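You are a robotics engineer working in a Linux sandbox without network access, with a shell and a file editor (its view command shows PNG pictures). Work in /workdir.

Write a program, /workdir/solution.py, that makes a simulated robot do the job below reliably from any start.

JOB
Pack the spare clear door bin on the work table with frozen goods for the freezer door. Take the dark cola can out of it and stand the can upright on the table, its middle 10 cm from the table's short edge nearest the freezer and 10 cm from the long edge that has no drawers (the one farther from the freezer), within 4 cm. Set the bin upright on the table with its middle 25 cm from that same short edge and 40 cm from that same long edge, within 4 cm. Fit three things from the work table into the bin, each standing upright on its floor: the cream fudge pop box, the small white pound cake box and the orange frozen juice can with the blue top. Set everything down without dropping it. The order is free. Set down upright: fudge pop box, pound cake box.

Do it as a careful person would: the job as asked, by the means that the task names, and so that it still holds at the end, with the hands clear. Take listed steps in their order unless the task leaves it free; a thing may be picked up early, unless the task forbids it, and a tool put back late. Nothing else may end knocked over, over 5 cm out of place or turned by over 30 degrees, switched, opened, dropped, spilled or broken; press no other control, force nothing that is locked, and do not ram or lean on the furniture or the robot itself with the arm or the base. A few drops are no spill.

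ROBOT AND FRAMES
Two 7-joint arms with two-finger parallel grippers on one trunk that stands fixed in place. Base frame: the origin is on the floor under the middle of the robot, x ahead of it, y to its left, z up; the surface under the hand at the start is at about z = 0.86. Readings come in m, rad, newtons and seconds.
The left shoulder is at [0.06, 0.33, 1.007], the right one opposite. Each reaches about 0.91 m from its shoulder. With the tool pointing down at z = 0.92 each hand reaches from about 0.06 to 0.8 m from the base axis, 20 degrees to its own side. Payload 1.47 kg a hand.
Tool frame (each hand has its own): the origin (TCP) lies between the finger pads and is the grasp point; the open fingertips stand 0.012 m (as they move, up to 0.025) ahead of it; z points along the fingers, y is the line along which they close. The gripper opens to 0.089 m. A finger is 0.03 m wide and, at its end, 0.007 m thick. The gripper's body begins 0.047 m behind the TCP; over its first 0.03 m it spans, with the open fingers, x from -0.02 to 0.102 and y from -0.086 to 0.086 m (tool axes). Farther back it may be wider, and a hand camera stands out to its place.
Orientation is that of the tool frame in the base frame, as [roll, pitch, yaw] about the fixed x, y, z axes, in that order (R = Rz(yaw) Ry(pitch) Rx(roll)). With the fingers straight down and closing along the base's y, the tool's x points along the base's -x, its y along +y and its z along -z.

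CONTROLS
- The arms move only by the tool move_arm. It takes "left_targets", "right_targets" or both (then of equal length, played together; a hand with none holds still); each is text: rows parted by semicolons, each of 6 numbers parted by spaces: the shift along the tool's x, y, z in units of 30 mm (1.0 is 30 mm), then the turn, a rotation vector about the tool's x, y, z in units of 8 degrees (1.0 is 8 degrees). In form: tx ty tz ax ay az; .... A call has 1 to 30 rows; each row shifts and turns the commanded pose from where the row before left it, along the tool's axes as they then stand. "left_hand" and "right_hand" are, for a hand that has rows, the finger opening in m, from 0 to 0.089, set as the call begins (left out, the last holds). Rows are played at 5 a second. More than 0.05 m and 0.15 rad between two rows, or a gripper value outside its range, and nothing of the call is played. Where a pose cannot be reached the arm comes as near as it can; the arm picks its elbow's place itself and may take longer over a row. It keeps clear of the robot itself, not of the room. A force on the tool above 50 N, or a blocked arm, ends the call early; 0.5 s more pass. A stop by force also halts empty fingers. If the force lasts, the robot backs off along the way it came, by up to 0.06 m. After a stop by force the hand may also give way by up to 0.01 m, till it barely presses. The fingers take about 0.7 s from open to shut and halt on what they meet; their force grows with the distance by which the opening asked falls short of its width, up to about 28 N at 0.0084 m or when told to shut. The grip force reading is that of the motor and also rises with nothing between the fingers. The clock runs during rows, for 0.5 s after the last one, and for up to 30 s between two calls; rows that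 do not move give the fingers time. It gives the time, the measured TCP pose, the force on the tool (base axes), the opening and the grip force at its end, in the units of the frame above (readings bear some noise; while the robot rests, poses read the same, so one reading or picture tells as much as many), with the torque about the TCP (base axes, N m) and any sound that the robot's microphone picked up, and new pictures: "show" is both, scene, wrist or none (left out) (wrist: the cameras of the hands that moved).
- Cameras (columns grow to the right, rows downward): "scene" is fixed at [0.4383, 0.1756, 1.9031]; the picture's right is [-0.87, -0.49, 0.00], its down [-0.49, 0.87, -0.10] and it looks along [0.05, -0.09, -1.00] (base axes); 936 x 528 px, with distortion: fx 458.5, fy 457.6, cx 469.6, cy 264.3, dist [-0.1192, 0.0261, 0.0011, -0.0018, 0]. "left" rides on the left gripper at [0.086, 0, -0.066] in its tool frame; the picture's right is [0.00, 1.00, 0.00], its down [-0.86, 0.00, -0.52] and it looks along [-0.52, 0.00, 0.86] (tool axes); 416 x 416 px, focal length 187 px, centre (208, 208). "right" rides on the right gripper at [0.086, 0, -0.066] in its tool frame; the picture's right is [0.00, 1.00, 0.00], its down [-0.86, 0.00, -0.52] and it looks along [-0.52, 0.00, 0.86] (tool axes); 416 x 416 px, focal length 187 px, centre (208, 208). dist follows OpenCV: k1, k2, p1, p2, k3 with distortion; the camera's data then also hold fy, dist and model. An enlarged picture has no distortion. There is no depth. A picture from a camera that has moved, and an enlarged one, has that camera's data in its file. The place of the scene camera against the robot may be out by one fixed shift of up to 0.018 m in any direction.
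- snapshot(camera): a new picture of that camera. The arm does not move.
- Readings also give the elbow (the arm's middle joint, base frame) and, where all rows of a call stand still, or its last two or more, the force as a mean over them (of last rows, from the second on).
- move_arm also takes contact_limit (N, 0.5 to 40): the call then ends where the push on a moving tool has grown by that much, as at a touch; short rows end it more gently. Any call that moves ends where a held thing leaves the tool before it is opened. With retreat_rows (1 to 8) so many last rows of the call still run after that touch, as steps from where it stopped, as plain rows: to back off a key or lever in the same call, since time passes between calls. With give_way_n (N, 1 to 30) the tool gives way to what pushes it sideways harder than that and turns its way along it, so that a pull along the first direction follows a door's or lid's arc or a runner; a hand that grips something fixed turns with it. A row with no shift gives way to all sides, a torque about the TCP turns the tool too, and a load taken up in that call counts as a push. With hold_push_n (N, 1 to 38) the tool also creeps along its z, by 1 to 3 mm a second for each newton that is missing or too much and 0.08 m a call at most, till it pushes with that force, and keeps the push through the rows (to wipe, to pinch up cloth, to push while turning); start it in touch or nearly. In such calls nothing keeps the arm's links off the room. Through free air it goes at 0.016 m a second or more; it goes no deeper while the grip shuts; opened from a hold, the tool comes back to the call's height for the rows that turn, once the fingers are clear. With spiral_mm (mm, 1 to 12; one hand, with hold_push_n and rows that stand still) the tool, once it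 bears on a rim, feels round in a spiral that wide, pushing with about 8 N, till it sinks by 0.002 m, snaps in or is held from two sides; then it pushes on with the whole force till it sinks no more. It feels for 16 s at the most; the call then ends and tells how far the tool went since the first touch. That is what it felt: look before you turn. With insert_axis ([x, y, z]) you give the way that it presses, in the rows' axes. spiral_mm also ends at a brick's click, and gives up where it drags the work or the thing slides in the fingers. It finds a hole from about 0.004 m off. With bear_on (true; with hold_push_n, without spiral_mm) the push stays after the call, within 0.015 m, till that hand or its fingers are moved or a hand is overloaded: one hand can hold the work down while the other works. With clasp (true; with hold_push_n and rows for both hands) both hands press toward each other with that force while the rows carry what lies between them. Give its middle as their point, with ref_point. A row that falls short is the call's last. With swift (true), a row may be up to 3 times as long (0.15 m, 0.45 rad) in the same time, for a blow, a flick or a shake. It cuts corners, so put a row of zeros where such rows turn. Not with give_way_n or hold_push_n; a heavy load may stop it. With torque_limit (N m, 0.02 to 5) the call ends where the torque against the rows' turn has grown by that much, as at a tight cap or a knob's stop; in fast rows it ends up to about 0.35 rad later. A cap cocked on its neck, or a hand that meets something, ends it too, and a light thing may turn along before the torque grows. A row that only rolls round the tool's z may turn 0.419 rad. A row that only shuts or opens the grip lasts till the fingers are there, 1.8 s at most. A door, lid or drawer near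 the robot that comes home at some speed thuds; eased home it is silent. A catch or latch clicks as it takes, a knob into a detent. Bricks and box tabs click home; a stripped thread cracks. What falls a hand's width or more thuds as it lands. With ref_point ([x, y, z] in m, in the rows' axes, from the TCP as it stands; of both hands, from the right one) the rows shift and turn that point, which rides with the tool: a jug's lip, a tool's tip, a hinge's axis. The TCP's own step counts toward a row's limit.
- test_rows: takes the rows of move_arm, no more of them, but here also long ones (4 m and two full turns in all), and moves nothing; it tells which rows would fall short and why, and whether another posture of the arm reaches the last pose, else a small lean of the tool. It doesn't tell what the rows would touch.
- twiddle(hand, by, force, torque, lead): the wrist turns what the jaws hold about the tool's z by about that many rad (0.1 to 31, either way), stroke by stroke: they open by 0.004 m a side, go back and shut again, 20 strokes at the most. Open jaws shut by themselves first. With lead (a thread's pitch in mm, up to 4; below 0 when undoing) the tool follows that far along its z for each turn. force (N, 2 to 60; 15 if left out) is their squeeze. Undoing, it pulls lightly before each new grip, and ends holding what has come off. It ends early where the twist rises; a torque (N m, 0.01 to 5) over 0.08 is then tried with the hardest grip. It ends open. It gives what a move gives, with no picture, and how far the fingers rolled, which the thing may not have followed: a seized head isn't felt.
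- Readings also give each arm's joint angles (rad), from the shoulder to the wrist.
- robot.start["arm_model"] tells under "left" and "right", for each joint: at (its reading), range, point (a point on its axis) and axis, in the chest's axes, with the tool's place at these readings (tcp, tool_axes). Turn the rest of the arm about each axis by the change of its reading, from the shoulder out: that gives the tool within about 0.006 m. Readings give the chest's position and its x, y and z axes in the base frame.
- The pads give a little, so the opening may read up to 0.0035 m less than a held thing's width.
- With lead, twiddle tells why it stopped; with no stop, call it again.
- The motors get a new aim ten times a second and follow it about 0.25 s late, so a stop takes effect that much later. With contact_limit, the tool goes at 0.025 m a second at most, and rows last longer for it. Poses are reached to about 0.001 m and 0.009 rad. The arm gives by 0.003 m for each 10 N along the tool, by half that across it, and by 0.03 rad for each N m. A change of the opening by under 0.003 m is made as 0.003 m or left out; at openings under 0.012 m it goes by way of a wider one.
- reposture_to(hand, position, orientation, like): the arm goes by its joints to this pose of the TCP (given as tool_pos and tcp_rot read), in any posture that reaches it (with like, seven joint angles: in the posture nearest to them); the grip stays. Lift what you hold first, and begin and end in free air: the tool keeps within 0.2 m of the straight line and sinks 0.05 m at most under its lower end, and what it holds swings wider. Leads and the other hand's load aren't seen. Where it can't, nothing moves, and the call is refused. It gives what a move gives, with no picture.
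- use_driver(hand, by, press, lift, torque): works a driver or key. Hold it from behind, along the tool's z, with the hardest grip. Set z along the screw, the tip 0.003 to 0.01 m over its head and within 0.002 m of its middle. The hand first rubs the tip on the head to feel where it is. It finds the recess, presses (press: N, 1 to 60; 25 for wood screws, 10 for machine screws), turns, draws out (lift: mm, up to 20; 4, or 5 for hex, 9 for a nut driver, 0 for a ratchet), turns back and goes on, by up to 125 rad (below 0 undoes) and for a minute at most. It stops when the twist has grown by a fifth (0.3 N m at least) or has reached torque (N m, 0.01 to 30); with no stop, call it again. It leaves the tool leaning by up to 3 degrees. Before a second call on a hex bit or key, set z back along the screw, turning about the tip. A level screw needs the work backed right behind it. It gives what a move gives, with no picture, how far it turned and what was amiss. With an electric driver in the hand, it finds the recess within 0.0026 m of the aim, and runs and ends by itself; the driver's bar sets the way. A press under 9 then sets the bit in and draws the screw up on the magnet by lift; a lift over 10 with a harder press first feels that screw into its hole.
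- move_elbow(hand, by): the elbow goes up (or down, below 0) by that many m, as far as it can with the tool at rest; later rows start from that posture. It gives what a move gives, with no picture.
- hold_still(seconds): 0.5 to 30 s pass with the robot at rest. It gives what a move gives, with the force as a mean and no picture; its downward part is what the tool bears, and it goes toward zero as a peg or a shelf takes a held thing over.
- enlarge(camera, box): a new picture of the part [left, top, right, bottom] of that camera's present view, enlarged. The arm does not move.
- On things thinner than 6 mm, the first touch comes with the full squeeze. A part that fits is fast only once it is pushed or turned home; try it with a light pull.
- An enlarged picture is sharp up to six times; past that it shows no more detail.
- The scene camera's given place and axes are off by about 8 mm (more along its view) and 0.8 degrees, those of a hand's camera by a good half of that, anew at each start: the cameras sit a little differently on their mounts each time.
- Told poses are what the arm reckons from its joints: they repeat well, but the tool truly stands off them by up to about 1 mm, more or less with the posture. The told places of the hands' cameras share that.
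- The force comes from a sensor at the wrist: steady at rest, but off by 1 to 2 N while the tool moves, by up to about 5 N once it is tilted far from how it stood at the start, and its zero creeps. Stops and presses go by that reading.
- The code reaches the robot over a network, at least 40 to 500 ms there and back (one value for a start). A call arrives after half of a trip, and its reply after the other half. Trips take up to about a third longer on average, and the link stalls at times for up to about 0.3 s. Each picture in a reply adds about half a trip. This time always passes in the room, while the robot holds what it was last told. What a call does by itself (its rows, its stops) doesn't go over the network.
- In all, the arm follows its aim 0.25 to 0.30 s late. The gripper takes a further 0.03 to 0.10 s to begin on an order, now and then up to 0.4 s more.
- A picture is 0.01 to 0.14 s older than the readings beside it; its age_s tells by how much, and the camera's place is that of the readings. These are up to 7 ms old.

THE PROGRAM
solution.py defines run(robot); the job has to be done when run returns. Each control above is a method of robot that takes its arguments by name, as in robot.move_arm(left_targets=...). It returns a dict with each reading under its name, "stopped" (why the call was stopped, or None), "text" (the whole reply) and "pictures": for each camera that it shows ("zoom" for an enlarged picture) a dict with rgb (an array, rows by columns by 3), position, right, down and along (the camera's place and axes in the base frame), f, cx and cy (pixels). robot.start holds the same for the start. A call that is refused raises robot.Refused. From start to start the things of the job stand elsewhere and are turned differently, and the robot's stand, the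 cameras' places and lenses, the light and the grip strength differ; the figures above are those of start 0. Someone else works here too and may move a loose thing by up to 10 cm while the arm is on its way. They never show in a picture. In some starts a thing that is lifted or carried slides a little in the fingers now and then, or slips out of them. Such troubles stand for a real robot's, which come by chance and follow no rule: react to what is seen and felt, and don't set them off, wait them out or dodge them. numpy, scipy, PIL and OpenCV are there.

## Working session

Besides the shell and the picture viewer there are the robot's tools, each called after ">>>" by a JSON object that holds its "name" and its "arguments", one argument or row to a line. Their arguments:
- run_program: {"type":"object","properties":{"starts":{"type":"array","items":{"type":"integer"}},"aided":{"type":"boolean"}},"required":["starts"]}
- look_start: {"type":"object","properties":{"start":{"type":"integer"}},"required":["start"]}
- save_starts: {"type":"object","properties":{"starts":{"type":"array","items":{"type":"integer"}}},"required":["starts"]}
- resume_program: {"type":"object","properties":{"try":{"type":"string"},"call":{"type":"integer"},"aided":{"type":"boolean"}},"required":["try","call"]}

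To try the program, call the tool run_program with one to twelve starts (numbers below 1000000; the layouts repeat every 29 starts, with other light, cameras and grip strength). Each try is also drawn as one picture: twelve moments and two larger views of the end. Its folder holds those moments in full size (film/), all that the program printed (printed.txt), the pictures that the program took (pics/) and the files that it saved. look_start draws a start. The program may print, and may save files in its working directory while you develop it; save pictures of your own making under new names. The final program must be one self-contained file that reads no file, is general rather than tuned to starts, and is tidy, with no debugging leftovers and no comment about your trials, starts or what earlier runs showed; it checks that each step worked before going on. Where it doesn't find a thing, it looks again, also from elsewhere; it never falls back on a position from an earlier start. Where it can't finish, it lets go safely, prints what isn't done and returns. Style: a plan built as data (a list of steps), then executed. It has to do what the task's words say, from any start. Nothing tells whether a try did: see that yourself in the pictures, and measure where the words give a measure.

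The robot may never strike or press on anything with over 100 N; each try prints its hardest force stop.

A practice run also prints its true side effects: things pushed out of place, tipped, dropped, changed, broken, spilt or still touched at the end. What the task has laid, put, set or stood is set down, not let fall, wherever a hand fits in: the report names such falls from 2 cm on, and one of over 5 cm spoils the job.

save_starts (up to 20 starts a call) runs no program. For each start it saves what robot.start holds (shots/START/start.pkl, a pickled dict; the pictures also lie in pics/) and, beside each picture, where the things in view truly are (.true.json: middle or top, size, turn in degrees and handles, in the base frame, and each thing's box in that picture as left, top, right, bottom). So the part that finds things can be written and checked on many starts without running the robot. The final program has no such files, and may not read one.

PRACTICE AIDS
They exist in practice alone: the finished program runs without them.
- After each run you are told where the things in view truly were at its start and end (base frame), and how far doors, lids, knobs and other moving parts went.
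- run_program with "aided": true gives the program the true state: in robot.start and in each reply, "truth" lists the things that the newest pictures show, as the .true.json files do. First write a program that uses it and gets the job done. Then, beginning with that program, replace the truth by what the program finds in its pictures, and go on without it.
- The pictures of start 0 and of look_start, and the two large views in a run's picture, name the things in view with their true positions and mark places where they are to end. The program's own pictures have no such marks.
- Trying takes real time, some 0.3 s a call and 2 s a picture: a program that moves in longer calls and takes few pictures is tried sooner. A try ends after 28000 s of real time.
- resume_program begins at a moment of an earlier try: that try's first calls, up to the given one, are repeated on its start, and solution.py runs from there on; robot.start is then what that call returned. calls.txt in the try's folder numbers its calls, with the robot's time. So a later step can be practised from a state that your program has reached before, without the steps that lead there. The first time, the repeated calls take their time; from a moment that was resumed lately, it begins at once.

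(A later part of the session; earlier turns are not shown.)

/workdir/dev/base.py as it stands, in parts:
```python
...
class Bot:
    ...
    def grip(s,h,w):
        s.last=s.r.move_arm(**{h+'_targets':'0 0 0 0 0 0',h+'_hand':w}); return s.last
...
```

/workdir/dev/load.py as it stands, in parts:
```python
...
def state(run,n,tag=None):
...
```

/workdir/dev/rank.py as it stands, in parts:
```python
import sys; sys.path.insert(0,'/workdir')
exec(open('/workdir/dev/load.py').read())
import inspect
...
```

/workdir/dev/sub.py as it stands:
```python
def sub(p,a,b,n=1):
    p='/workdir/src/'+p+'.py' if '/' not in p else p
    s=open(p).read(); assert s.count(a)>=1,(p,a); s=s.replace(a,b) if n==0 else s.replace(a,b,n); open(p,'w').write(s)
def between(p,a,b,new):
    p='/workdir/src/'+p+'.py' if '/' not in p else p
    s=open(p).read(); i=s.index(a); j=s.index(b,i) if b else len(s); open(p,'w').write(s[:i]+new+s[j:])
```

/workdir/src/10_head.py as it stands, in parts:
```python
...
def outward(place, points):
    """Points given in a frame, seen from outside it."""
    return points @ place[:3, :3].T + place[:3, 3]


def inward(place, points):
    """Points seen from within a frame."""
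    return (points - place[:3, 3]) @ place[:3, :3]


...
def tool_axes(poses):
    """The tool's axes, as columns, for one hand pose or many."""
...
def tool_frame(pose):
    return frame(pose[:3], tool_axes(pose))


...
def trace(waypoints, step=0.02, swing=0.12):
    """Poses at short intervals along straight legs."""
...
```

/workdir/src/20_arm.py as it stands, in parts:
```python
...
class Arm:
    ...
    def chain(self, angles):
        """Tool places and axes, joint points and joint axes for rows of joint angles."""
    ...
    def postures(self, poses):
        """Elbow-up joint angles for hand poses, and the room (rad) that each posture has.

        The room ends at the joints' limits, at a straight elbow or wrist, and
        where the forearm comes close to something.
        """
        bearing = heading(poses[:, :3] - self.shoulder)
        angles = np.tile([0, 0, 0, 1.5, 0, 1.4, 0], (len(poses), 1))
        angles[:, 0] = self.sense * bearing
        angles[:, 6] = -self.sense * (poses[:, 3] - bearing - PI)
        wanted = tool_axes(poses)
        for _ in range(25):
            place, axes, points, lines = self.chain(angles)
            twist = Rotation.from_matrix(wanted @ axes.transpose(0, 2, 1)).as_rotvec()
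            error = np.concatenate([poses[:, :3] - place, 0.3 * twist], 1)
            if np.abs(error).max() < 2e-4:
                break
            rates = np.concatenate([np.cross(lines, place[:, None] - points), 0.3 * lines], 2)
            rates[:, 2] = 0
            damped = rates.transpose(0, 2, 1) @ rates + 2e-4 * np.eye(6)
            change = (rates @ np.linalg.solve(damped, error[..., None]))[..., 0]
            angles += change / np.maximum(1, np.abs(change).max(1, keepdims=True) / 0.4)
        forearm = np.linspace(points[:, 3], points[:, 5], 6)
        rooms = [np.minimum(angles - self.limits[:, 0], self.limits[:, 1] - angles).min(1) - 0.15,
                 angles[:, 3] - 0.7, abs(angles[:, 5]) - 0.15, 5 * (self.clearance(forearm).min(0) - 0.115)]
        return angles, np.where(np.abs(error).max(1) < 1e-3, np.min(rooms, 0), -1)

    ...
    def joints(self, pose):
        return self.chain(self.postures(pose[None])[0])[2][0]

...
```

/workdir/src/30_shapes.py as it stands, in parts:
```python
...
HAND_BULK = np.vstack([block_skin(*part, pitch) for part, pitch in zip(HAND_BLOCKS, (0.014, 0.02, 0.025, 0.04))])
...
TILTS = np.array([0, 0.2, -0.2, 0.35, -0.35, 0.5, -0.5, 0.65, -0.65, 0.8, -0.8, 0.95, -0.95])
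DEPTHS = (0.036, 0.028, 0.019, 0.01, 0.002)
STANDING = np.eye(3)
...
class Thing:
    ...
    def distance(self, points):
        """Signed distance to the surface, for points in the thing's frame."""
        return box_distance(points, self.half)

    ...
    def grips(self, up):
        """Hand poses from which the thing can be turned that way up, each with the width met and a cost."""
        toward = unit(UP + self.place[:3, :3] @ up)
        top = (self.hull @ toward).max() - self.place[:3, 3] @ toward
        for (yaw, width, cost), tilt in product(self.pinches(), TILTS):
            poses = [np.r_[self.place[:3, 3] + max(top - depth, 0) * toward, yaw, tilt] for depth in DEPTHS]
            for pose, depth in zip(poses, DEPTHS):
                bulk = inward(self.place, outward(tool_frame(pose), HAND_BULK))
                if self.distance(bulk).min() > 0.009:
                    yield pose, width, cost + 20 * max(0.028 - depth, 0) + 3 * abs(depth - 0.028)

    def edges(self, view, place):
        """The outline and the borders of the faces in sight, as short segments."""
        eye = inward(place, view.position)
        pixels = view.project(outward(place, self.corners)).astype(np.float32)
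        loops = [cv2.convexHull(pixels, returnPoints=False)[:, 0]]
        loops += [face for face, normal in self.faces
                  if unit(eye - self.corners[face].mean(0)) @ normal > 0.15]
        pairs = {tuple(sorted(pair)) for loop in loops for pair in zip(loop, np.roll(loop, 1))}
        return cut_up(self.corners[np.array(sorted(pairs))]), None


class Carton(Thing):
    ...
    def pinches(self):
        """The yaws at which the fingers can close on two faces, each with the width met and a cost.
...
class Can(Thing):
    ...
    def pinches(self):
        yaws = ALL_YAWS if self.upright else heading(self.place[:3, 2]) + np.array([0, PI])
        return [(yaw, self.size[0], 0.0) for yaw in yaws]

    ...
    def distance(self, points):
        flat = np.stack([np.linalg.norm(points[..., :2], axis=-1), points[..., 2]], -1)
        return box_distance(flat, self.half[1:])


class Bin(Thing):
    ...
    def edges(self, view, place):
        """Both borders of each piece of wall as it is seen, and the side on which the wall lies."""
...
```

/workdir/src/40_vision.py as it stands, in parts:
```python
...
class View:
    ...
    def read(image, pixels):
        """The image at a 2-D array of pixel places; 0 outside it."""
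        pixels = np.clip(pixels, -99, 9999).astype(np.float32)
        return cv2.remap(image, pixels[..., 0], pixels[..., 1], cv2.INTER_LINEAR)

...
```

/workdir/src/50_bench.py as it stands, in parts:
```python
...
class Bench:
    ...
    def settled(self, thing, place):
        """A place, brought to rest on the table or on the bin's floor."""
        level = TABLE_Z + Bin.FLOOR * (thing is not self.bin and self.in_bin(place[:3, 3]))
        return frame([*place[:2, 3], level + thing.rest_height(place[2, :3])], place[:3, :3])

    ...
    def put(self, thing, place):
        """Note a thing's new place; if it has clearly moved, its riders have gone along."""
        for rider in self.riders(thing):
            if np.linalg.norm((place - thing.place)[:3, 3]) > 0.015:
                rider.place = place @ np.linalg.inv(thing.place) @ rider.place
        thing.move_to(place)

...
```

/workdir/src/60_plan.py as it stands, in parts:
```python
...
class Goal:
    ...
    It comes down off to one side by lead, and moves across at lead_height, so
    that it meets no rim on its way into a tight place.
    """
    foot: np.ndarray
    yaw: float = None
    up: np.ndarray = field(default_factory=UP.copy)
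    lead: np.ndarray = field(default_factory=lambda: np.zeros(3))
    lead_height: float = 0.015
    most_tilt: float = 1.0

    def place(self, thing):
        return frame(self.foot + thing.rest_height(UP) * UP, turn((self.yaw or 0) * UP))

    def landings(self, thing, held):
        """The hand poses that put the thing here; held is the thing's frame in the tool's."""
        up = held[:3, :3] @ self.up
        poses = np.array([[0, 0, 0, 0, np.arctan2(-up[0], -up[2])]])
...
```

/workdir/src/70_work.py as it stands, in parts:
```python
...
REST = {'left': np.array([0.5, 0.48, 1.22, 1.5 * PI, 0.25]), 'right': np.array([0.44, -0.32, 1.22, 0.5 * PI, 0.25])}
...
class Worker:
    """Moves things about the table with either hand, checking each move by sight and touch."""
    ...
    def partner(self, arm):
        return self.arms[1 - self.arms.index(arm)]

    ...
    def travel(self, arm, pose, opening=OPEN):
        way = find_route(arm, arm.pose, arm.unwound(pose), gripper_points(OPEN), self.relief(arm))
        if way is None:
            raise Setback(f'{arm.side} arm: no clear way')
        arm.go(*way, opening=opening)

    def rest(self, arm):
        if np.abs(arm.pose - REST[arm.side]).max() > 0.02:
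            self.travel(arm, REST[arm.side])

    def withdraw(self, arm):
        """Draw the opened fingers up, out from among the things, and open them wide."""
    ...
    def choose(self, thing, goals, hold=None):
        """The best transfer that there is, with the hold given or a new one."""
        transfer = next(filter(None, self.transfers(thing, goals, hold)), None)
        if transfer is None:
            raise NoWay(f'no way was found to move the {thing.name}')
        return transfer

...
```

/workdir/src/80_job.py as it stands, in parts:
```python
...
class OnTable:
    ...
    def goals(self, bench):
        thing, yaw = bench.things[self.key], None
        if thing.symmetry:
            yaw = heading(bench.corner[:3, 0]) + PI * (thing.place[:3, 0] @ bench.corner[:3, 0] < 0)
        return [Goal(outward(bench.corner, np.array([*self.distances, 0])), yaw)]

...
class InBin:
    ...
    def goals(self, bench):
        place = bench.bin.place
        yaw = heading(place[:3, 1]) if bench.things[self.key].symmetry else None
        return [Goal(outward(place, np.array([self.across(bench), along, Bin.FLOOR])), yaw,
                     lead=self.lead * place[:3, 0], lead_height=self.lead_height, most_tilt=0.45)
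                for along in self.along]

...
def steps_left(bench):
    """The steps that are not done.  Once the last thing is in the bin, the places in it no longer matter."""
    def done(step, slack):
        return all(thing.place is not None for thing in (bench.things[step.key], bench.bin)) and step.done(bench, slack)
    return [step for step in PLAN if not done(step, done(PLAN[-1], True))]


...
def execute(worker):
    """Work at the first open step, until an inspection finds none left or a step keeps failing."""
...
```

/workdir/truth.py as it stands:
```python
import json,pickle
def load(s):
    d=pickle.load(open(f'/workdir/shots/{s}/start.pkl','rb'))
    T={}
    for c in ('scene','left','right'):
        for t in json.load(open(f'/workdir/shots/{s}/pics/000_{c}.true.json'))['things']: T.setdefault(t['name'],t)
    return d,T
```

View /workdir/runs/059_start91/film.png

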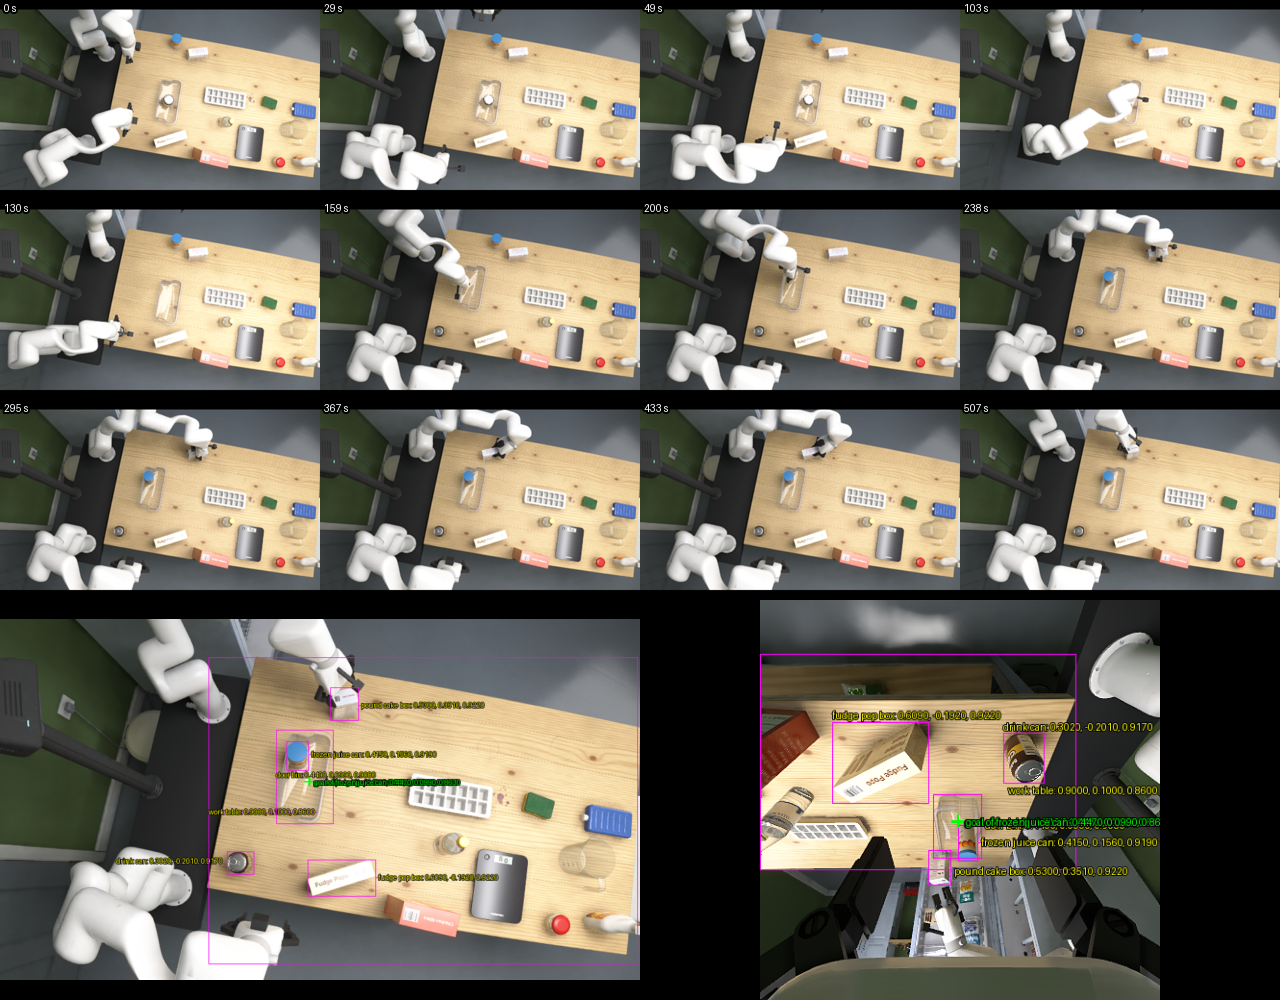

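```bash
cd /workdir && python - <<'E'
import glob,numpy as np,re
for f in sorted(glob.glob('/workdir/runs/0[45]*/joints.txt')):
    R=[]
    for l in open(f):
        p=l.split(' ',2); ab=[eval(x) for x in p[2].split(' | ')]
        R.append((int(p[0]),p[1],ab))
    out=[]
    for k,s in enumerate('LR'):
        q=[(abs(r[2][k][11]),r[0],r[2][k][:3],r[2][k][4]) for r in R if r[0]>8]
        m=min(q)
        d=max((abs(r[2][k][8]),r[0],r[2][k][4]) for r in R if r[0]>8)
        if m[0]<0.75 or d[0]>0.45: out.append(f'{s} q6 {m[0]} call {m[1]} at {m[2]}; q3max {d}')
    if out: print(f[14:-11],' | '.join(out))
E
```

```text
043_start18 L q6 0.97 call 9 at [0.58, 0.3, 1.22]; q3max (0.7, 82, 0.28) | R q6 1.08 call 153 at [0.53, -0.2, 0.96]; q3max (0.63, 177, -0.23)
043_start19 L q6 0.97 call 9 at [0.58, 0.3, 1.22]; q3max (0.69, 87, 0.28) | R q6 0.98 call 46 at [0.3, -0.2, 0.94]; q3max (0.68, 182, -0.24)
043_start20 L q6 0.97 call 9 at [0.58, 0.3, 1.22]; q3max (0.79, 36, 0.25)
043_start21 L q6 0.55 call 127 at [0.41, 0.15, 0.96]; q3max (0.65, 42, 0.27)
043_start23 L q6 0.97 call 9 at [0.58, 0.3, 1.22]; q3max (0.61, 170, 0.3)
043_start24 L q6 0.46 call 168 at [0.52, 0.33, 1.04]; q3max (0.69, 206, 0.32)
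043_start25 L q6 0.71 call 143 at [0.46, 0.05, 0.96]; q3max (0.68, 52, 0.31) | R q6 1.15 call 19 at [0.55, -0.1, 1.24]; q3max (0.62, 176, -0.22)
043_start26 L q6 0.89 call 45 at [0.35, -0.2, 0.95]; q3max (0.7, 36, 0.23) | R q6 1.15 call 19 at [0.55, -0.1, 1.24]; q3max (0.53, 159, -0.22)
043_start27 L q6 0.87 call 148 at [0.41, 0.05, 0.96]; q3max (0.77, 88, 0.27) | R q6 1.0 call 45 at [0.3, -0.2, 0.95]; q3max (0.5, 27, -0.22)
043_start28 L q6 0.56 call 142 at [0.46, 0.05, 0.96]; q3max (0.6, 92, 0.31) | R q6 0.87 call 152 at [0.6, -0.19, 0.96]; q3max (0.62, 171, -0.25)
044_start29 L q6 0.97 call 9 at [0.58, 0.3, 1.22]; q3max (0.62, 162, 0.3) | R q6 1.08 call 172 at [0.53, -0.24, 0.96]; q3max (0.59, 191, -0.23)
044_start30 L q6 0.98 call 9 at [0.58, 0.3, 1.22]; q3max (0.62, 141, 0.3) | R q6 1.03 call 173 at [0.48, 0.11, 0.96]; q3max (0.79, 171, -0.27)
044_start33 L q6 0.12 call 167 at [0.51, 0.34, 0.97]; q3max (1.59, 189, 0.38) | R q6 1.13 call 47 at [0.3, -0.2, 0.94]; q3max (0.63, 239, -0.33)
045_start31 L q6 0.87 call 147 at [0.46, 0.04, 0.96]; q3max (0.61, 148, 0.3) | R q6 0.8 call 158 at [0.5, -0.27, 0.96]; q3max (0.54, 177, -0.24)
045_start32 L q6 0.97 call 9 at [0.58, 0.3, 1.22]; q3max (0.56, 146, 0.3) | R q6 0.99 call 48 at [0.3, -0.2, 0.94]; q3max (0.65, 180, -0.23)
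045_start34 L q6 0.63 call 118 at [0.53, 0.41, 0.98]; q3max (1.03, 175, 0.3)
045_start35 L q6 0.97 call 9 at [0.58, 0.3, 1.22]; q3max (0.65, 122, 0.37) | R q6 1.08 call 201 at [0.53, -0.24, 0.96]; q3max (0.46, 225, -0.22)
045_start36 L q6 0.97 call 9 at [0.58, 0.3, 1.22]; q3max (0.74, 99, 0.31) | R q6 0.98 call 46 at [0.3, -0.2, 0.94]; q3max (0.58, 110, -0.28)
045_start37 L q6 0.36 call 132 at [0.53, 0.35, 0.97]; q3max (0.86, 188, 0.35) | R q6 1.11 call 193 at [0.54, -0.14, 0.96]; q3max (0.57, 215, -0.22)
045_start38 L q6 0.57 call 127 at [0.46, 0.04, 0.96]; q3max (0.66, 128, 0.3) | R q6 0.89 call 48 at [0.35, -0.2, 0.94]; q3max (0.57, 160, -0.22)
045_start39 L q6 0.97 call 9 at [0.58, 0.3, 1.22]; q3max (0.58, 148, 0.3) | R q6 1.05 call 46 at [0.3, -0.2, 0.94]; q3max (0.47, 30, -0.2)
045_start40 L q6 0.97 call 9 at [0.58, 0.3, 1.22]; q3max (0.71, 49, 0.25)
045_start41 L q6 0.97 call 9 at [0.58, 0.3, 1.22]; q3max (0.48, 75, 0.28)
045_start42 L q6 0.97 call 9 at [0.58, 0.3, 1.22]; q3max (0.56, 144, 0.3) | R q6 1.05 call 154 at [0.46, -0.17, 0.96]; q3max (0.53, 173, -0.22)
045_start43 L q6 0.87 call 127 at [0.41, 0.04, 0.96]; q3max (0.66, 128, 0.3) | R q6 1.06 call 138 at [0.49, -0.21, 0.96]; q3max (0.77, 157, -0.24)
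046_start44 L q6 0.78 call 248 at [0.55, 0.34, 1.2]; q3max (0.89, 208, 0.22) | R q6 1.04 call 259 at [0.52, -0.06, 1.22]; q3max (0.77, 256, -0.26)
046_start45 L q6 0.97 call 9 at [0.58, 0.3, 1.22]; q3max (0.65, 54, 0.31) | R q6 0.94 call 211 at [0.48, 0.11, 1.0]; q3max (0.74, 209, -0.28)
046_start46 L q6 0.78 call 76 at [0.55, 0.34, 1.2]; q3max (1.15, 117, 0.32) | R q6 1.04 call 87 at [0.52, -0.06, 1.22]; q3max (0.79, 84, -0.26)
046_start47 L q6 0.78 call 111 at [0.55, 0.34, 1.2]; q3max (0.71, 92, 0.28) | R q6 1.03 call 122 at [0.52, -0.06, 1.22]; q3max (0.82, 350, -0.26)
046_start48 L q6 0.78 call 207 at [0.55, 0.34, 1.2]; q3max (0.69, 96, 0.28) | R q6 1.0 call 46 at [0.3, -0.2, 0.95]; q3max (0.8, 215, -0.26)
046_start49 L q6 0.98 call 9 at [0.58, 0.3, 1.22]; q3max (0.78, 38, 0.25) | R q6 1.15 call 19 at [0.55, -0.1, 1.24]; q3max (0.63, 240, -0.31)
047_start50 L q6 0.54 call 134 at [0.42, 0.15, 0.96]; q3max (0.7, 49, 0.27)
047_start51 L q6 0.97 call 9 at [0.58, 0.3, 1.22]; q3max (0.46, 154, 0.3) | R q6 0.99 call 49 at [0.3, -0.2, 0.95]; q3max (0.58, 186, -0.23)
047_start52 L q6 0.97 call 9 at [0.58, 0.3, 1.22]; q3max (0.59, 41, 0.2)
047_start53 L q6 0.97 call 9 at [0.58, 0.3, 1.22]; q3max (0.52, 61, 0.29) | R q6 0.89 call 49 at [0.35, -0.2, 0.94]; q3max (0.63, 375, -0.22)
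047_start54 L q6 0.72 call 146 at [0.47, 0.04, 0.96]; q3max (0.66, 112, 0.3) | R q6 1.15 call 19 at [0.55, -0.1, 1.24]; q3max (0.62, 181, -0.22)
047_start55 L q6 0.7 call 48 at [0.35, -0.2, 0.94]; q3max (0.74, 51, 0.25) | R q6 1.15 call 19 at [0.55, -0.1, 1.24]; q3max (0.58, 169, -0.22)
047_start56 L q6 0.87 call 136 at [0.41, 0.05, 0.96]; q3max (0.69, 91, 0.28) | R q6 0.99 call 49 at [0.3, -0.2, 0.94]; q3max (0.5, 32, -0.22)
047_start57 L q6 0.58 call 132 at [0.47, 0.05, 0.96]; q3max (0.64, 133, 0.3) | R q6 1.14 call 19 at [0.55, -0.1, 1.24]; q3max (0.5, 165, -0.21)
047_start59 L q6 0.97 call 9 at [0.58, 0.3, 1.22]; q3max (0.61, 150, 0.3) | R q6 1.01 call 183 at [0.48, 0.11, 0.96]; q3max (0.79, 181, -0.27)
047_start62 L q6 0.09 call 225 at [0.51, 0.34, 0.97]; q3max (1.56, 261, 0.38) | R q6 1.11 call 49 at [0.3, -0.2, 0.94]; q3max (0.5, 308, -0.23)
047_start64 L q6 0.97 call 9 at [0.58, 0.3, 1.22]; q3max (0.62, 159, 0.2) | R q6 1.08 call 279 at [0.53, -0.24, 0.96]; q3max (0.66, 303, -0.23)
047_start78 L q6 0.97 call 9 at [0.58, 0.3, 1.22]; q3max (0.79, 38, 0.25)
054_start120 L q6 0.11 call 181 at [0.51, 0.34, 0.97]; q3max (1.35, 200, 0.37) | R q6 1.13 call 50 at [0.3, -0.2, 0.94]; q3max (0.57, 261, -0.23)
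054_start149 L q6 0.11 call 394 at [0.51, 0.34, 0.97]; q3max (1.38, 444, 0.33) | R q6 1.14 call 50 at [0.3, -0.2, 0.94]; q3max (0.58, 489, -0.22)
054_start33 L q6 0.1 call 219 at [0.5, 0.34, 0.98]; q3max (1.26, 247, 0.33) | R q6 1.13 call 48 at [0.3, -0.2, 0.94]; q3max (0.47, 32, -0.24)
054_start47 L q6 0.97 call 9 at [0.58, 0.3, 1.22]; q3max (0.7, 88, 0.28) | R q6 1.08 call 149 at [0.53, -0.2, 0.96]; q3max (0.69, 174, -0.24)
054_start49 L q6 0.97 call 9 at [0.58, 0.3, 1.22]; q3max (0.78, 38, 0.25)
054_start50 L q6 0.57 call 151 at [0.41, 0.14, 0.96]; q3max (0.65, 50, 0.28)
054_start53 L q6 0.98 call 9 at [0.58, 0.3, 1.22]; q3max (0.5, 56, 0.29) | R q6 0.88 call 49 at [0.35, -0.2, 0.94]; q3max (0.64, 179, -0.22)
054_start62 L q6 0.1 call 180 at [0.51, 0.34, 0.97]; q3max (1.4, 194, 0.42) | R q6 1.11 call 48 at [0.3, -0.2, 0.94]; q3max (0.52, 268, -0.22)
054_start64 L q6 0.97 call 9 at [0.58, 0.3, 1.22]; q3max (0.62, 181, 0.2) | R q6 1.08 call 304 at [0.53, -0.24, 0.96]; q3max (0.65, 329, -0.23)
054_start91 L q6 0.08 call 240 at [0.51, 0.34, 0.97]; q3max (0.88, 254, 0.46) | R q6 1.14 call 49 at [0.3, -0.2, 0.94]; q3max (0.6, 319, -0.23)
057_start125914 L q6 0.72 call 140 at [0.46, 0.04, 0.96]; q3max (0.62, 42, 0.2) | R q6 1.14 call 19 at [0.55, -0.1, 1.24]; q3max (0.63, 176, -0.22)
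057_start136579 L q6 0.98 call 9 at [0.58, 0.3, 1.22]; q3max (0.7, 88, 0.28) | R q6 1.08 call 147 at [0.53, -0.2, 0.96]; q3max (0.63, 172, -0.23)
057_start149395 L q6 0.98 call 9 at [0.58, 0.3, 1.22]; q3max (0.65, 54, 0.31) | R q6 0.89 call 178 at [0.48, 0.1, 0.99]; q3max (0.72, 175, -0.28)
057_start154674 L q6 0.97 call 9 at [0.58, 0.3, 1.22]; q3max (0.61, 137, 0.3) | R q6 1.13 call 49 at [0.3, -0.2, 0.94]; q3max (0.46, 32, -0.21)
057_start233763 L q6 0.97 call 9 at [0.58, 0.3, 1.22]; q3max (0.62, 39, 0.2)
057_start265654 L q6 0.87 call 136 at [0.41, 0.05, 0.96]; q3max (0.63, 137, 0.3) | R q6 1.06 call 153 at [0.49, -0.21, 0.96]; q3max (0.7, 170, -0.24)
057_start30700 L q6 0.98 call 9 at [0.58, 0.3, 1.22]; q3max (0.71, 88, 0.28) | R q6 1.08 call 149 at [0.53, -0.2, 0.96]; q3max (0.53, 169, -0.23)
057_start369695 L q6 0.97 call 9 at [0.58, 0.3, 1.22]; q3max (0.55, 138, 0.3) | R q6 0.99 call 50 at [0.3, -0.2, 0.94]; q3max (0.65, 175, -0.24)
057_start399076 L q6 0.97 call 9 at [0.58, 0.3, 1.22]; q3max (0.52, 101, 0.3) | R q6 0.98 call 49 at [0.3, -0.2, 0.94]; q3max (0.53, 32, -0.21)
057_start733876 L q6 0.88 call 152 at [0.47, 0.05, 0.96]; q3max (0.61, 153, 0.3) | R q6 0.89 call 49 at [0.35, -0.2, 0.94]; q3max (0.47, 188, -0.21)
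057_start828652 L q6 0.97 call 9 at [0.58, 0.3, 1.22]; q3max (0.62, 143, 0.2)
057_start857085 L q6 0.98 call 9 at [0.58, 0.3, 1.22]; q3max (0.7, 94, 0.28) | R q6 0.99 call 49 at [0.3, -0.2, 0.94]; q3max (0.54, 173, -0.23)
```

```bash
cd /workdir && ls -lt dev | head -40; cat dev/sub.py
```

```text
total 244
-rw-r--r-- 1 agent agent   536 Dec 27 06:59 x20.py
-rw-r--r-- 1 agent agent 83735 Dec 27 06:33 solution_056.py
-rw-r--r-- 1 agent agent  1816 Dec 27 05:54 hook2.py
-rw-r--r-- 1 agent agent   687 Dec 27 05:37 grip.py
-rw-r--r-- 1 agent agent  1877 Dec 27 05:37 x10.py
-rw-r--r-- 1 agent agent  1407 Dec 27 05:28 x9.py
-rw-r--r-- 1 agent agent  1314 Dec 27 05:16 x8.py
-rw-r--r-- 1 agent agent  1700 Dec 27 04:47 binsearch.py
-rw-r--r-- 1 agent agent  1700 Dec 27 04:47 rank.py
-rw-r--r-- 1 agent agent  1215 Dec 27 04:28 t_slip.py
-rw-r--r-- 1 agent agent  1338 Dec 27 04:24 loads2.py
-rw-r--r-- 1 agent agent   363 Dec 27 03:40 t_pull.py
-rw-r--r-- 1 agent agent   472 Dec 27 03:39 dist.py
-rw-r--r-- 1 agent agent  1297 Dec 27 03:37 odd.py
-rw-r--r-- 1 agent agent  1482 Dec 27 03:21 cands.py
-rw-r--r-- 1 agent agent  1199 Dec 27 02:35 x7.py
-rw-r--r-- 1 agent agent  1531 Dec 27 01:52 x6.py
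-rw-r--r-- 1 agent agent  2053 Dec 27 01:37 x5.py
-rw-r--r-- 1 agent agent  1511 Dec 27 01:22 x4.py
-rw-r--r-- 1 agent agent  1588 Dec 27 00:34 x3.py
-rwxr-xr-x 1 agent agent    78 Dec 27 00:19 mkx.sh
-rw-r--r-- 1 agent agent  2011 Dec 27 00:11 x2.py
-rw-r--r-- 1 agent agent   887 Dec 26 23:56 x1.py
-rw-r--r-- 1 agent agent  2065 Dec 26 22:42 load.py
-rw-r--r-- 1 agent agent  3535 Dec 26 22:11 hook.py
-rw-r--r-- 1 agent agent  1315 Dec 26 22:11 loads.py
-rw-r--r-- 1 agent agent   373 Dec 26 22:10 sub.py
-rw-r--r-- 1 agent agent   622 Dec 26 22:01 show.py
-rw-r--r-- 1 agent agent   505 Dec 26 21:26 e7.py
-rw-r--r-- 1 agent agent   781 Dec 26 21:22 e6.py
-rw-r--r-- 1 agent agent  1367 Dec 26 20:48 e5.py
-rw-r--r-- 1 agent agent   862 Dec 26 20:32 e4.py
-rw-r--r-- 1 agent agent   349 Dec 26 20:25 util.py
-rw-r--r-- 1 agent agent   869 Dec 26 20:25 e3.py
-rw-r--r-- 1 agent agent  4572 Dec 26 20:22 view.py
-rw-r--r-- 1 agent agent  2633 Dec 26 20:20 e2.py
-rw-r--r-- 1 agent agent  1171 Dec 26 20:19 kin.py
-rw-r--r-- 1 agent agent  1011 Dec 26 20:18 geo.py
-rw-r--r-- 1 agent agent  1203 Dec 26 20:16 e1.py
def sub(p,a,b,n=1):
    p='/workdir/src/'+p+'.py' if '/' not in p else p
    s=open(p).read(); assert s.count(a)>=1,(p,a); s=s.replace(a,b) if n==0 else s.replace(a,b,n); open(p,'w').write(s)
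def between(p,a,b,new):
    p='/workdir/src/'+p+'.py' if '/' not in p else p
    s=open(p).read(); i=s.index(a); j=s.index(b,i) if b else len(s); open(p,'w').write(s[:i]+new+s[j:])
```

```bash
cd /workdir && cat dev/load.py dev/util.py; echo ------; cat dev/t_pull.py; echo; ls runs/057_start30700; python - <<'E'
import pickle
V=pickle.load(open('/workdir/runs/057_start30700/views.pkl','rb'))
print([(v['n'],v['tag'],v['name'],len(v['views'])) for v in V][:12])
E
for l in $(seq 0 28); do for d in runs/0[45]*; do s=${d##*start}; if [ $((s%29)) = $l ] && [ -f $d/views.pkl ]; then echo -n "$l:${d#runs/} "; break; fi; done; done
```

```text
import pickle,glob,os,sys,time
exec(''.join(open(f).read() for f in sorted(glob.glob('/workdir/src/*.py'))))
np.set_printoptions(suppress=True,linewidth=170,precision=1)
NAMES={'juice':'frozen juice can','cola':'drink can','fudge':'fudge pop box','cake':'pound cake box','bin':'door bin'}
def survey(f):
    out,T=pickle.load(open(f,'rb'))
    c=f+'.mount'
    by={s:[View(o[1],o[2],o[3],np.zeros(6)) for o in out if o[0]==s] for s in ('left','right')}
    if not os.path.exists(c): pickle.dump(calibrate(by),open(c,'wb'))
    m=pickle.load(open(c,'rb'))
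    return [View(o[1],o[2],o[3],m[o[0]]) for o in out],T,m
def err(key,place,t):
    c=np.array(t['centre']); p=place[:3,3].copy()
    if key=='bin': p=outward(place,np.array([0.002,0,0.048]))
    if key=='bin': dy=wrap(heading(place[:3,0])+PI/2-np.radians(t['yaw']))
    elif key in('fudge','cake') and not t['tilt']: dy=wrap(heading(place[:3,0])-np.radians(t['yaw']),PI)
    else: dy=0
    return np.r_[(p-c)*1000,np.degrees(dy)]
def draw(view,things,scale=1):
    im=np.clip(view.rgb-10,0,255).astype(np.uint8)[...,::-1].copy(); im=cv2.resize(im,None,fx=scale,fy=scale,interpolation=cv2.INTER_CUBIC)
    for th,pl in things:
        seg,_=th.edges(view,pl)
        for a,b in ((view.project(outward(pl,seg))+.5)*scale-.5).clip(-3000,3000):
            b=a+(b-a)*.6; cv2.line(im,tuple((a*16).astype(int)),tuple((b*16).astype(int)),(0,200,0),1,cv2.LINE_AA,4)
    return im
def state(run,n,tag=None):
    from truth import load
    V=pickle.load(open('/workdir/runs/%s/views.pkl'%run,'rb'))
    class R: Refused=KeyError
    r=R(); r.start=load(int(run.split('start')[1])%29)[0]; w=Worker(r); b=w.bench
    first=[x for x in V if x['n']==V[0]['n']]; nxt=[x for x in V if x['n']>V[0]['n']]
    views=[View(*v) for v in first[0]['views']]; b.find_table(views)
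    for k,p in (nxt[0] if nxt else first[-1])['places'].items(): b.things[k].place=p
    b.map_clutter(views)
    rec=[x for x in V if x['n']==n and tag in (None,x['tag'])][-1]
    for k,p in rec['places'].items(): b.things[k].place=p
    return w,rec
def truth(r,n):
    return [t for t in r['truth'] if t['name']==n][0]
def canon(k,h,p,R):
    sh=k.pt[0]; a=np.arctan2(p[1]-sh[1],p[0]-sh[0]); sg=-1 if h=='left' else 1
    best=None
    q=np.array([sg*a,0,0,1.8,0,1.3,0.])
    yaw=np.arctan2(R[1,0],R[0,0])
    q[6]=(yaw-a+np.pi)%(2*np.pi)-np.pi
    q[6]*=-sg
    return k.ik(np.array(p,float),R,q)
------


# ---- test: pull the loaded bin away and back
_ex=execute
def execute(worker):
    b=worker.bench; full=list(PLAN); k=int(np.random.default_rng(int(b.corner[0,3]*1e6)).integers(3))
    _ex(worker)
    for d in ([(0.31,0.47),(0.25,0.40)],[(0.19,0.46),(0.25,0.40)],[(0.33,0.35),(0.25,0.40)])[k]:
        _log('=== PULL TEST',d); PLAN[1].distances=d; _ex(worker)

calls.txt
film
film.png
joints.txt
log.txt
pics
printed.txt
solution.py
views.pkl
[(26, 'locate', 'door bin', 10), (26, 'locate', 'frozen juice can', 10), (26, 'locate', 'cola can', 10), (26, 'locate', 'fudge pop box', 10), (26, 'locate', 'pound cake box', 10), (29, 'notice', 'door bin', 2), (31, 'locate', 'cola can', 2), (40, 'load', 'cola can', 2), (52, 'refit', 'cola can', 2), (55, 'notice', 'door bin', 2), (57, 'locate', 'door bin', 2), (66, 'load', 'door bin', 2)]
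0:044_start29 1:044_start30 2:045_start31 3:045_start32 4:044_start33 5:045_start34 6:045_start35 7:045_start36 8:045_start37 9:045_start38 10:045_start39 11:045_start40 12:045_start41 13:045_start42 14:045_start43 15:046_start44 16:046_start45 17:046_start46 18:043_start18 19:043_start19 20:043_start20 21:043_start21 22:047_start51 23:043_start23 24:043_start24 25:043_start25 26:043_start26 27:043_start27 28:043_start28 
```

```bash
cd /workdir && cat > dev/mkstates.py <<'E'
exec(open('/workdir/dev/load.py').read()); sys.path.insert(0,'/workdir')
out={}
for l in range(29):
    for d in sorted(glob.glob('/workdir/runs/0[45]*'),reverse=True):
        if int(d.split('start')[1])%29==l and os.path.exists(d+'/views.pkl') and '046' not in d and '052' not in d:
            V=pickle.load(open(d+'/views.pkl','rb'))
            if len(V)<12 or len(V[0]['views'])<8: continue
            n=[x['n'] for x in V if x['n']>V[0]['n']][0]
            w,rec=state(d[14:],n); b=w.bench
            out[l]=dict(run=d[14:],corner=b.corner,width=b.width,ground=b.ground,places={k:t.place for k,t in b.things.items()}); print(l,d[14:],flush=True)
            break
pickle.dump(out,open('/workdir/dev/states.pkl','wb'))
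E
cat > dev/plansim.py <<'E'
exec(open('/workdir/dev/load.py').read()); sys.path.insert(0,'/workdir')
from truth import load
S=pickle.load(open('/workdir/dev/states.pkl','rb'))
def world(l):
    class R: Refused=KeyError
    r=R(); r.start=load(l)[0]; w=Worker(r); b=w.bench; s=S[l]
    b.corner,b.width,b.ground=s['corner'],s['width'],s['ground']
    for k,p in s['places'].items(): b.things[k].place=p.copy()
    for a in w.arms:
        a.aim=tool_frame(REST[a.side])
        def go(*way,a=a,**k):
            q=a.postures(trace([a.pose,*way],0.03,0.1))[0]; w.q6=min(w.q6,abs(q[:,5]).min()); a.aim=tool_frame(way[-1])
        a.go=go; a.glide=lambda way,a=a,**k:a.go(*way); a.set_fingers=lambda o:None
    w.log=[]; w.q6=9
    def bring(thing,goals):
        g=goals(); t=w.choose(thing,g); h=t.hold; a=h.arm; w.q6=9
        w.rest(w.partner(a)); w.travel(a,h.hover,h.opening); a.go(h.grip); a.go(*t.way); a.go(t.landing)
        lever=[np.linalg.norm((tool_frame(p)@h.held)[:2,3]-p[:2]) for p in (h.grip,t.landing)]
        b.put(thing,b.settled(thing,tool_frame(t.landing)@h.held)); w.withdraw(a)
        w.log.append('%s%s%s(%.2f,%.2f%s%s)'%(a.side[0].upper(),thing.name.split()[-2][:4],'' if any(t.goal is x for x in g) else '*%s'%np.round(t.landing[[0,1,3]],2).tolist(),h.grip[4],t.landing[4],
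            ' q%.2f'%w.q6 if w.q6<0.7 else '',' e%.0f'%(1000*max(lever)) if max(lever)>0.004 and thing is not b.bin else '')+('w50' if 'cake' in thing.name and h.width<0.06 else ''))
    w.bring=bring; w.inspect=lambda:None; w.take_stock=lambda:None
    return w
if __name__=='__main__':
    for l in [int(x) for x in sys.argv[1:]] or sorted(S):
        w=world(l); t0=time.time(); execute(w)
        print(l,' '.join(w.log).replace('(0.00,0.00)','').replace('-0.00','0').replace('0.00','0').replace('(0,0)',''),'LEFT' if steps_left(w.bench) else '','%.0fs'%(time.time()-t0),flush=True)
E
python dev/mkstates.py | tr '\n' ' ' && python dev/plansim.py
```

```text
0 044_start29 1 047_start59 2 057_start733876 3 057_start369695 4 054_start91 5 045_start34 6 057_start828652 7 057_start399076 8 045_start37 9 045_start38 10 045_start39 11 045_start40 12 045_start41 13 045_start42 14 057_start265654 16 057_start149395 17 057_start154674 18 057_start30700 19 057_start857085 20 054_start49 21 054_start50 22 047_start51 23 057_start233763 24 054_start53 25 057_start125914 26 047_start55 27 047_start56 28 047_start57 0 Rcola Ldoor Ljuic Lcake Rpop  2s
1 Lcola Ldoor Ljuic Lcake Rpop(-0.20,-0.20)  2s
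2 Rcola(-0.20,-0.20) Ldoor Ljuic Lcake(-0.20,-0.20) Rpop  3s
3 Rcola(-0.20,-0.20) Ldoor Ljuic Lcake Rpop  2s
4 Rcola Ldoor Ljuic Lcake*[0.53, 0.35, 3.53]w50 Lcake*[0.51, 0.34, 3.53](0.65,-0.92 q0.27 e25)w50 Lcake(0,0 q0.21) Rpop  3s
5 Lcola Ldoor Ljuic(-0.20,-0.20) Lcake*[0.5, 0.44, 2.75](-0.95,-0.95 q0.60) Lcake Rpop(-0.20,-0.20)  4s
6 Rcola Ldoor Lcake*[0.5, 0.41, 1.96] Ljuic*[0.37, 0.34, 1.96](0.65,-0.92 e18) Ljuic Lcake Rpop  9s
7 Rcola(-0.20,-0.20) Ldoor Ljuic Lcake Rpop  3s
8 Lcola*[0.53, 0.35, 2.36] Lcola Ldoor Ljuic Lcake*[0.53, 0.35, 3.53](-0.80,-0.80 q0.17) Lcake(0,0 q0.37) Rpop  50s
9 Rcola(-0.20,-0.20) Ldoor Ljuic Lcake*[0.53, 0.35, 2.75](-0.50,-0.50 q0.50) Lcake Rpop  3s
10 Rcola(-0.20,-0.20) Ldoor Ljuic Lcake Lpop  4s
11 Lcola Ldoor Ljuic Lcake Lpop  2s
12 Rcola Ldoor Ljuic Lcake Lpop(-0.20,-0.20)  7s
13 Rcola Ldoor Ljuic Lcake Rpop  2s
14 Rcola Ldoor Ljuic Lcake(-0.20,-0.20) Rpop  5s
16 Lcola Ldoor Ljuic Lcake Rpop(-0.35,-0.35)  3s
17 Rcola Ldoor Ljuic Lcake Rpop  7s
18 Lcola Ldoor Ljuic Lcake Rpop  5s
19 Rcola(-0.20,-0.20) Ldoor Ljuic Lcake Rpop  4s
20 Lcola Ldoor Ljuic Lcake Lpop  2s
21 Lcola Ldoor Ljuic Lcake*[0.5, 0.5, 3.93](-0.50,-0.50 q0.48) Lcake Lpop(-0.20,-0.20)  3s
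22 Rcola(-0.20,-0.20) Ldoor Ljuic Lcake Rpop  2s
23 Lcola Ldoor Ljuic Lcake Rpop  2s
24 Rcola(-0.20,-0.20) Ldoor Ljuic Lcake Rpop  3s
25 Lcola Ldoor Ljuic Lcake(-0.35,-0.35) Rpop  14s
26 Lcola(-0.35,-0.35 q0.66) Ldoor Ljuic Lcake Rpop(-0.20,-0.20)  2s
27 Rcola(-0.20,-0.20) Ldoor Ljuic Lcake(-0.20,-0.20) Rpop  2s
28 Lcola Ldoor Ljuic Lcake*[0.53, 0.38, 2.75](-0.50,-0.50 q0.53) Lcake Rpop  3s
```

```bash
cd /workdir && cp -r src dev/src_056 && python - <<'E'
exec(open('dev/sub.py').read())
sub('20_arm',"abs(angles[:, 5]) - 0.15, 5 *","abs(angles[:, 5]) - 0.5, 5 *")
sub('30_shapes',"DEPTHS = (0.036, 0.028, 0.019, 0.01, 0.002)","DEPTHS = (0.043, 0.036, 0.028, 0.019, 0.01, 0.002)")
between('30_shapes',"        for (yaw, width, cost), tilt in product(self.pinches(), TILTS):","    def edges(self, view, place):\n        \"\"\"The outline",
'''        for (yaw, width, cost), tilt, depth in product(self.pinches(), TILTS, DEPTHS):
            offset = max(top - depth, 0) * toward
            pose = np.r_[self.place[:3, 3] + offset, yaw, tilt]
            if self.distance(inward(self.place, outward(tool_frame(pose), HAND_BULK))).min() > 0.009:
                shallow, lever = max(0.028 - depth, 0), np.hypot(*offset[:2])
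                yield pose, width, cost + 20 * shallow + 3 * abs(depth - 0.028) + 40 * lever

''')
sub('60_plan',"most_tilt: float = 1.0","most_tilt: float = 1.1")
E
python dev/plansim.py
```

```text
0 Rcola Ldoor Ljuic Lcake Rpop  2s
1 Lcola Ldoor Ljuic Lcake Rpop(-0.20,-0.20)  2s
2 Rcola(-0.20,-0.20) Ldoor Ljuic Lcake(-0.20,-0.20) Rpop  3s
3 Rcola(-0.20,-0.20) Ldoor Ljuic Lcake Rpop  2s
4 Rcola Ldoor Ljuic Lcake*[0.53, 0.35, 3.53]w50 Lcake*[0.52, 0.36, 2.36](0.50,-1.07 q0.53 e20)w50 Lcake*[0.53, 0.35, 3.93](0,0 q0.49) Lcake*[0.53, 0.35, 3.93] Lcake*[0.53, 0.35, 3.93] Lcake*[0.53, 0.35, 3.93] Lcake*[0.53, 0.35, 3.93] Lcake*[0.53, 0.35, 3.93] Lcake*[0.53, 0.35, 3.93] Lcake*[0.53, 0.35, 3.93] Lcake*[0.53, 0.35, 3.93] Lcake*[0.53, 0.35, 3.93] Lcake*[0.53, 0.35, 3.93] Lcake*[0.53, 0.35, 3.93] Lcake*[0.53, 0.35, 3.93] Lcake*[0.53, 0.35, 3.93] Lcake*[0.53, 0.35, 3.93] LEFT 7s
5 Lcola Ldoor Ljuic(-0.20,-0.20) Lcake*[0.5, 0.44, 2.75](-0.95,-0.95 q0.60) Lcake Rpop(-0.20,-0.20)  4s
6 Rcola Ldoor Ljuic*[0.51, 0.37, 2.36](0.50,-1.07 e30) Ljuic(0,0 q0.54) Lcake Rpop  3s
7 Rcola(-0.20,-0.20) Ldoor Ljuic Lcake Rpop  2s
Setback: no way was found to move the pound cake box
Setback: no way was found to move the pound cake box
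Setback: no way was found to move the pound cake box
Setback: no way was found to move the pound cake box
Setback: no way was found to move the pound cake box
8 Lcola*[0.53, 0.35, 2.36] Lcola Ldoor Ljuic LEFT 47s
9 Rcola(-0.20,-0.20) Ldoor Ljuic Lcake*[0.53, 0.35, 2.36](-0.50,-0.50) Lcake Rpop  3s
10 Rcola(-0.20,-0.20) Ldoor Ljuic Lcake Lpop  3s
11 Lcola Ldoor Ljuic Lcake Lpop  2s
12 Rcola Ldoor Ljuic Lcake Lpop(-0.20,-0.20)  6s
13 Rcola Ldoor Ljuic Lcake Rpop  2s
14 Rcola Ldoor Ljuic Lcake(-0.20,-0.20) Rpop  4s
16 Lcola Ldoor Ljuic Lcake Rpop(-0.35,-0.35)  3s
17 Rcola Ldoor Ljuic Lcake Rpop  6s
18 Lcola Ldoor Ljuic Lcake Rpop  5s
19 Rcola(-0.20,-0.20) Ldoor Ljuic Lcake Rpop  3s
20 Lcola Ldoor Ljuic Lcake Lpop  2s
21 Lcola Ldoor Ljuic Lcake*[0.5, 0.5, 4.32](-0.50,-0.50) Lcake Lpop(-0.20,-0.20)  3s
22 Rcola(-0.20,-0.20) Ldoor Ljuic Lcake Rpop  2s
23 Lcola Ldoor Ljuic Lcake Rpop  2s
24 Rcola(-0.20,-0.20) Ldoor Ljuic Lcake Rpop  3s
25 Lcola Ldoor Ljuic Lcake(-0.35,-0.35) Rpop  13s
26 Lcola(-0.35,-0.35 q0.66) Ldoor Ljuic Lcake Rpop(-0.20,-0.20)  3s
27 Rcola(-0.20,-0.20) Ldoor Ljuic Lcake(-0.20,-0.20) Rpop  2s
28 Lcola Ldoor Ljuic Lcake*[0.53, 0.38, 2.75](-0.50,-0.50 q0.53) Lcake Rpop  3s
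```

```bash
cd /workdir && head -3 runs/059_start91/printed.txt && cat > dev/drift.py <<'E'
exec(open('/workdir/dev/plansim.py').read().split("if __name__")[0])
np.set_printoptions(precision=2)
w=world(4); a=w.arms[0]
def follow(q,poses,W=np.ones(7),k=0):
    out=[]
    for p in poses:
        for _ in range(3):
            place,axes,points,lines=a.chain(q[None])
            twist=Rotation.from_matrix(tool_axes(p)@axes[0].T).as_rotvec()
            J=np.concatenate([np.cross(lines[0],place[0]-points[0]),lines[0]],1).T
            q=q+W*np.linalg.lstsq(J*W,np.r_[p[:3]-place[0],twist],rcond=None)[0]
        out.append((q,a.chain(q[None])[2][0,3]))
    return out
A=np.array([0.505,0.339,1.035,3.534,-0.982]); B=np.array([0.529,0.35,1.035,1.966,0])
P=np.linspace(A,B,61)[1:]
for q,e in follow(np.array([-0.04,-0.55,0.02,2.67,-1.34,0.3,1.55]),P)[3::4]: print(e,q)
E
python dev/drift.py
```

```text
[ 0.5   0.34  1.04  3.53 -0.98]
[ 0.51  0.34  1.04  3.42 -0.92] [-0.05  0.34  1.28] [ 0.05 -0.55 -0.12  2.68 -1.18  0.24  1.26] (array([[-0.08, -0.55,  0.  ,  2.7 , -1.06,  0.18,  1.17]]), array([0.03])) None
[ 0.51  0.34  1.04  3.32 -0.85] [-0.05  0.37  1.28] [ 0.2  -0.55 -0.28  2.68 -0.99  0.24  0.95] (array([[-0.08, -0.55,  0.  ,  2.73, -0.58,  0.14,  0.65]]), array([-0.01])) None
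[-0.05  0.34  1.29] [ 0.05 -0.54 -0.11  2.67 -1.18  0.24  1.27]
[-0.04  0.37  1.28] [ 0.21 -0.55 -0.29  2.67 -0.99  0.25  0.96]
[-0.04  0.4   1.28] [ 0.39 -0.57 -0.46  2.65 -0.83  0.3   0.68]
[-0.04  0.42  1.27] [ 0.55 -0.6  -0.6   2.61 -0.7   0.39  0.45]
[-0.03  0.44  1.27] [ 0.68 -0.63 -0.71  2.55 -0.61  0.49  0.25]
[-0.02  0.46  1.26] [ 0.78 -0.64 -0.8   2.48 -0.54  0.6   0.09]
[-0.    0.47  1.26] [ 0.88 -0.64 -0.87  2.41 -0.48  0.71 -0.05]
[0.01 0.48 1.26] [ 0.96 -0.63 -0.93  2.33 -0.44  0.81 -0.18]
[0.03 0.48 1.26] [ 1.05 -0.61 -1.    2.25 -0.4   0.92 -0.3 ]
[0.04 0.47 1.27] [ 1.13 -0.58 -1.06  2.17 -0.38  1.01 -0.41]
[0.06 0.47 1.27] [ 1.21 -0.54 -1.12  2.09 -0.36  1.1  -0.52]
[0.07 0.46 1.27] [ 1.3  -0.49 -1.19  2.02 -0.35  1.18 -0.63]
[0.09 0.45 1.28] [ 1.38 -0.45 -1.26  1.96 -0.35  1.26 -0.73]
[0.1  0.44 1.28] [ 1.47 -0.42 -1.33  1.91 -0.36  1.32 -0.82]
[0.11 0.43 1.28] [ 1.56 -0.39 -1.39  1.87 -0.39  1.36 -0.91]
```

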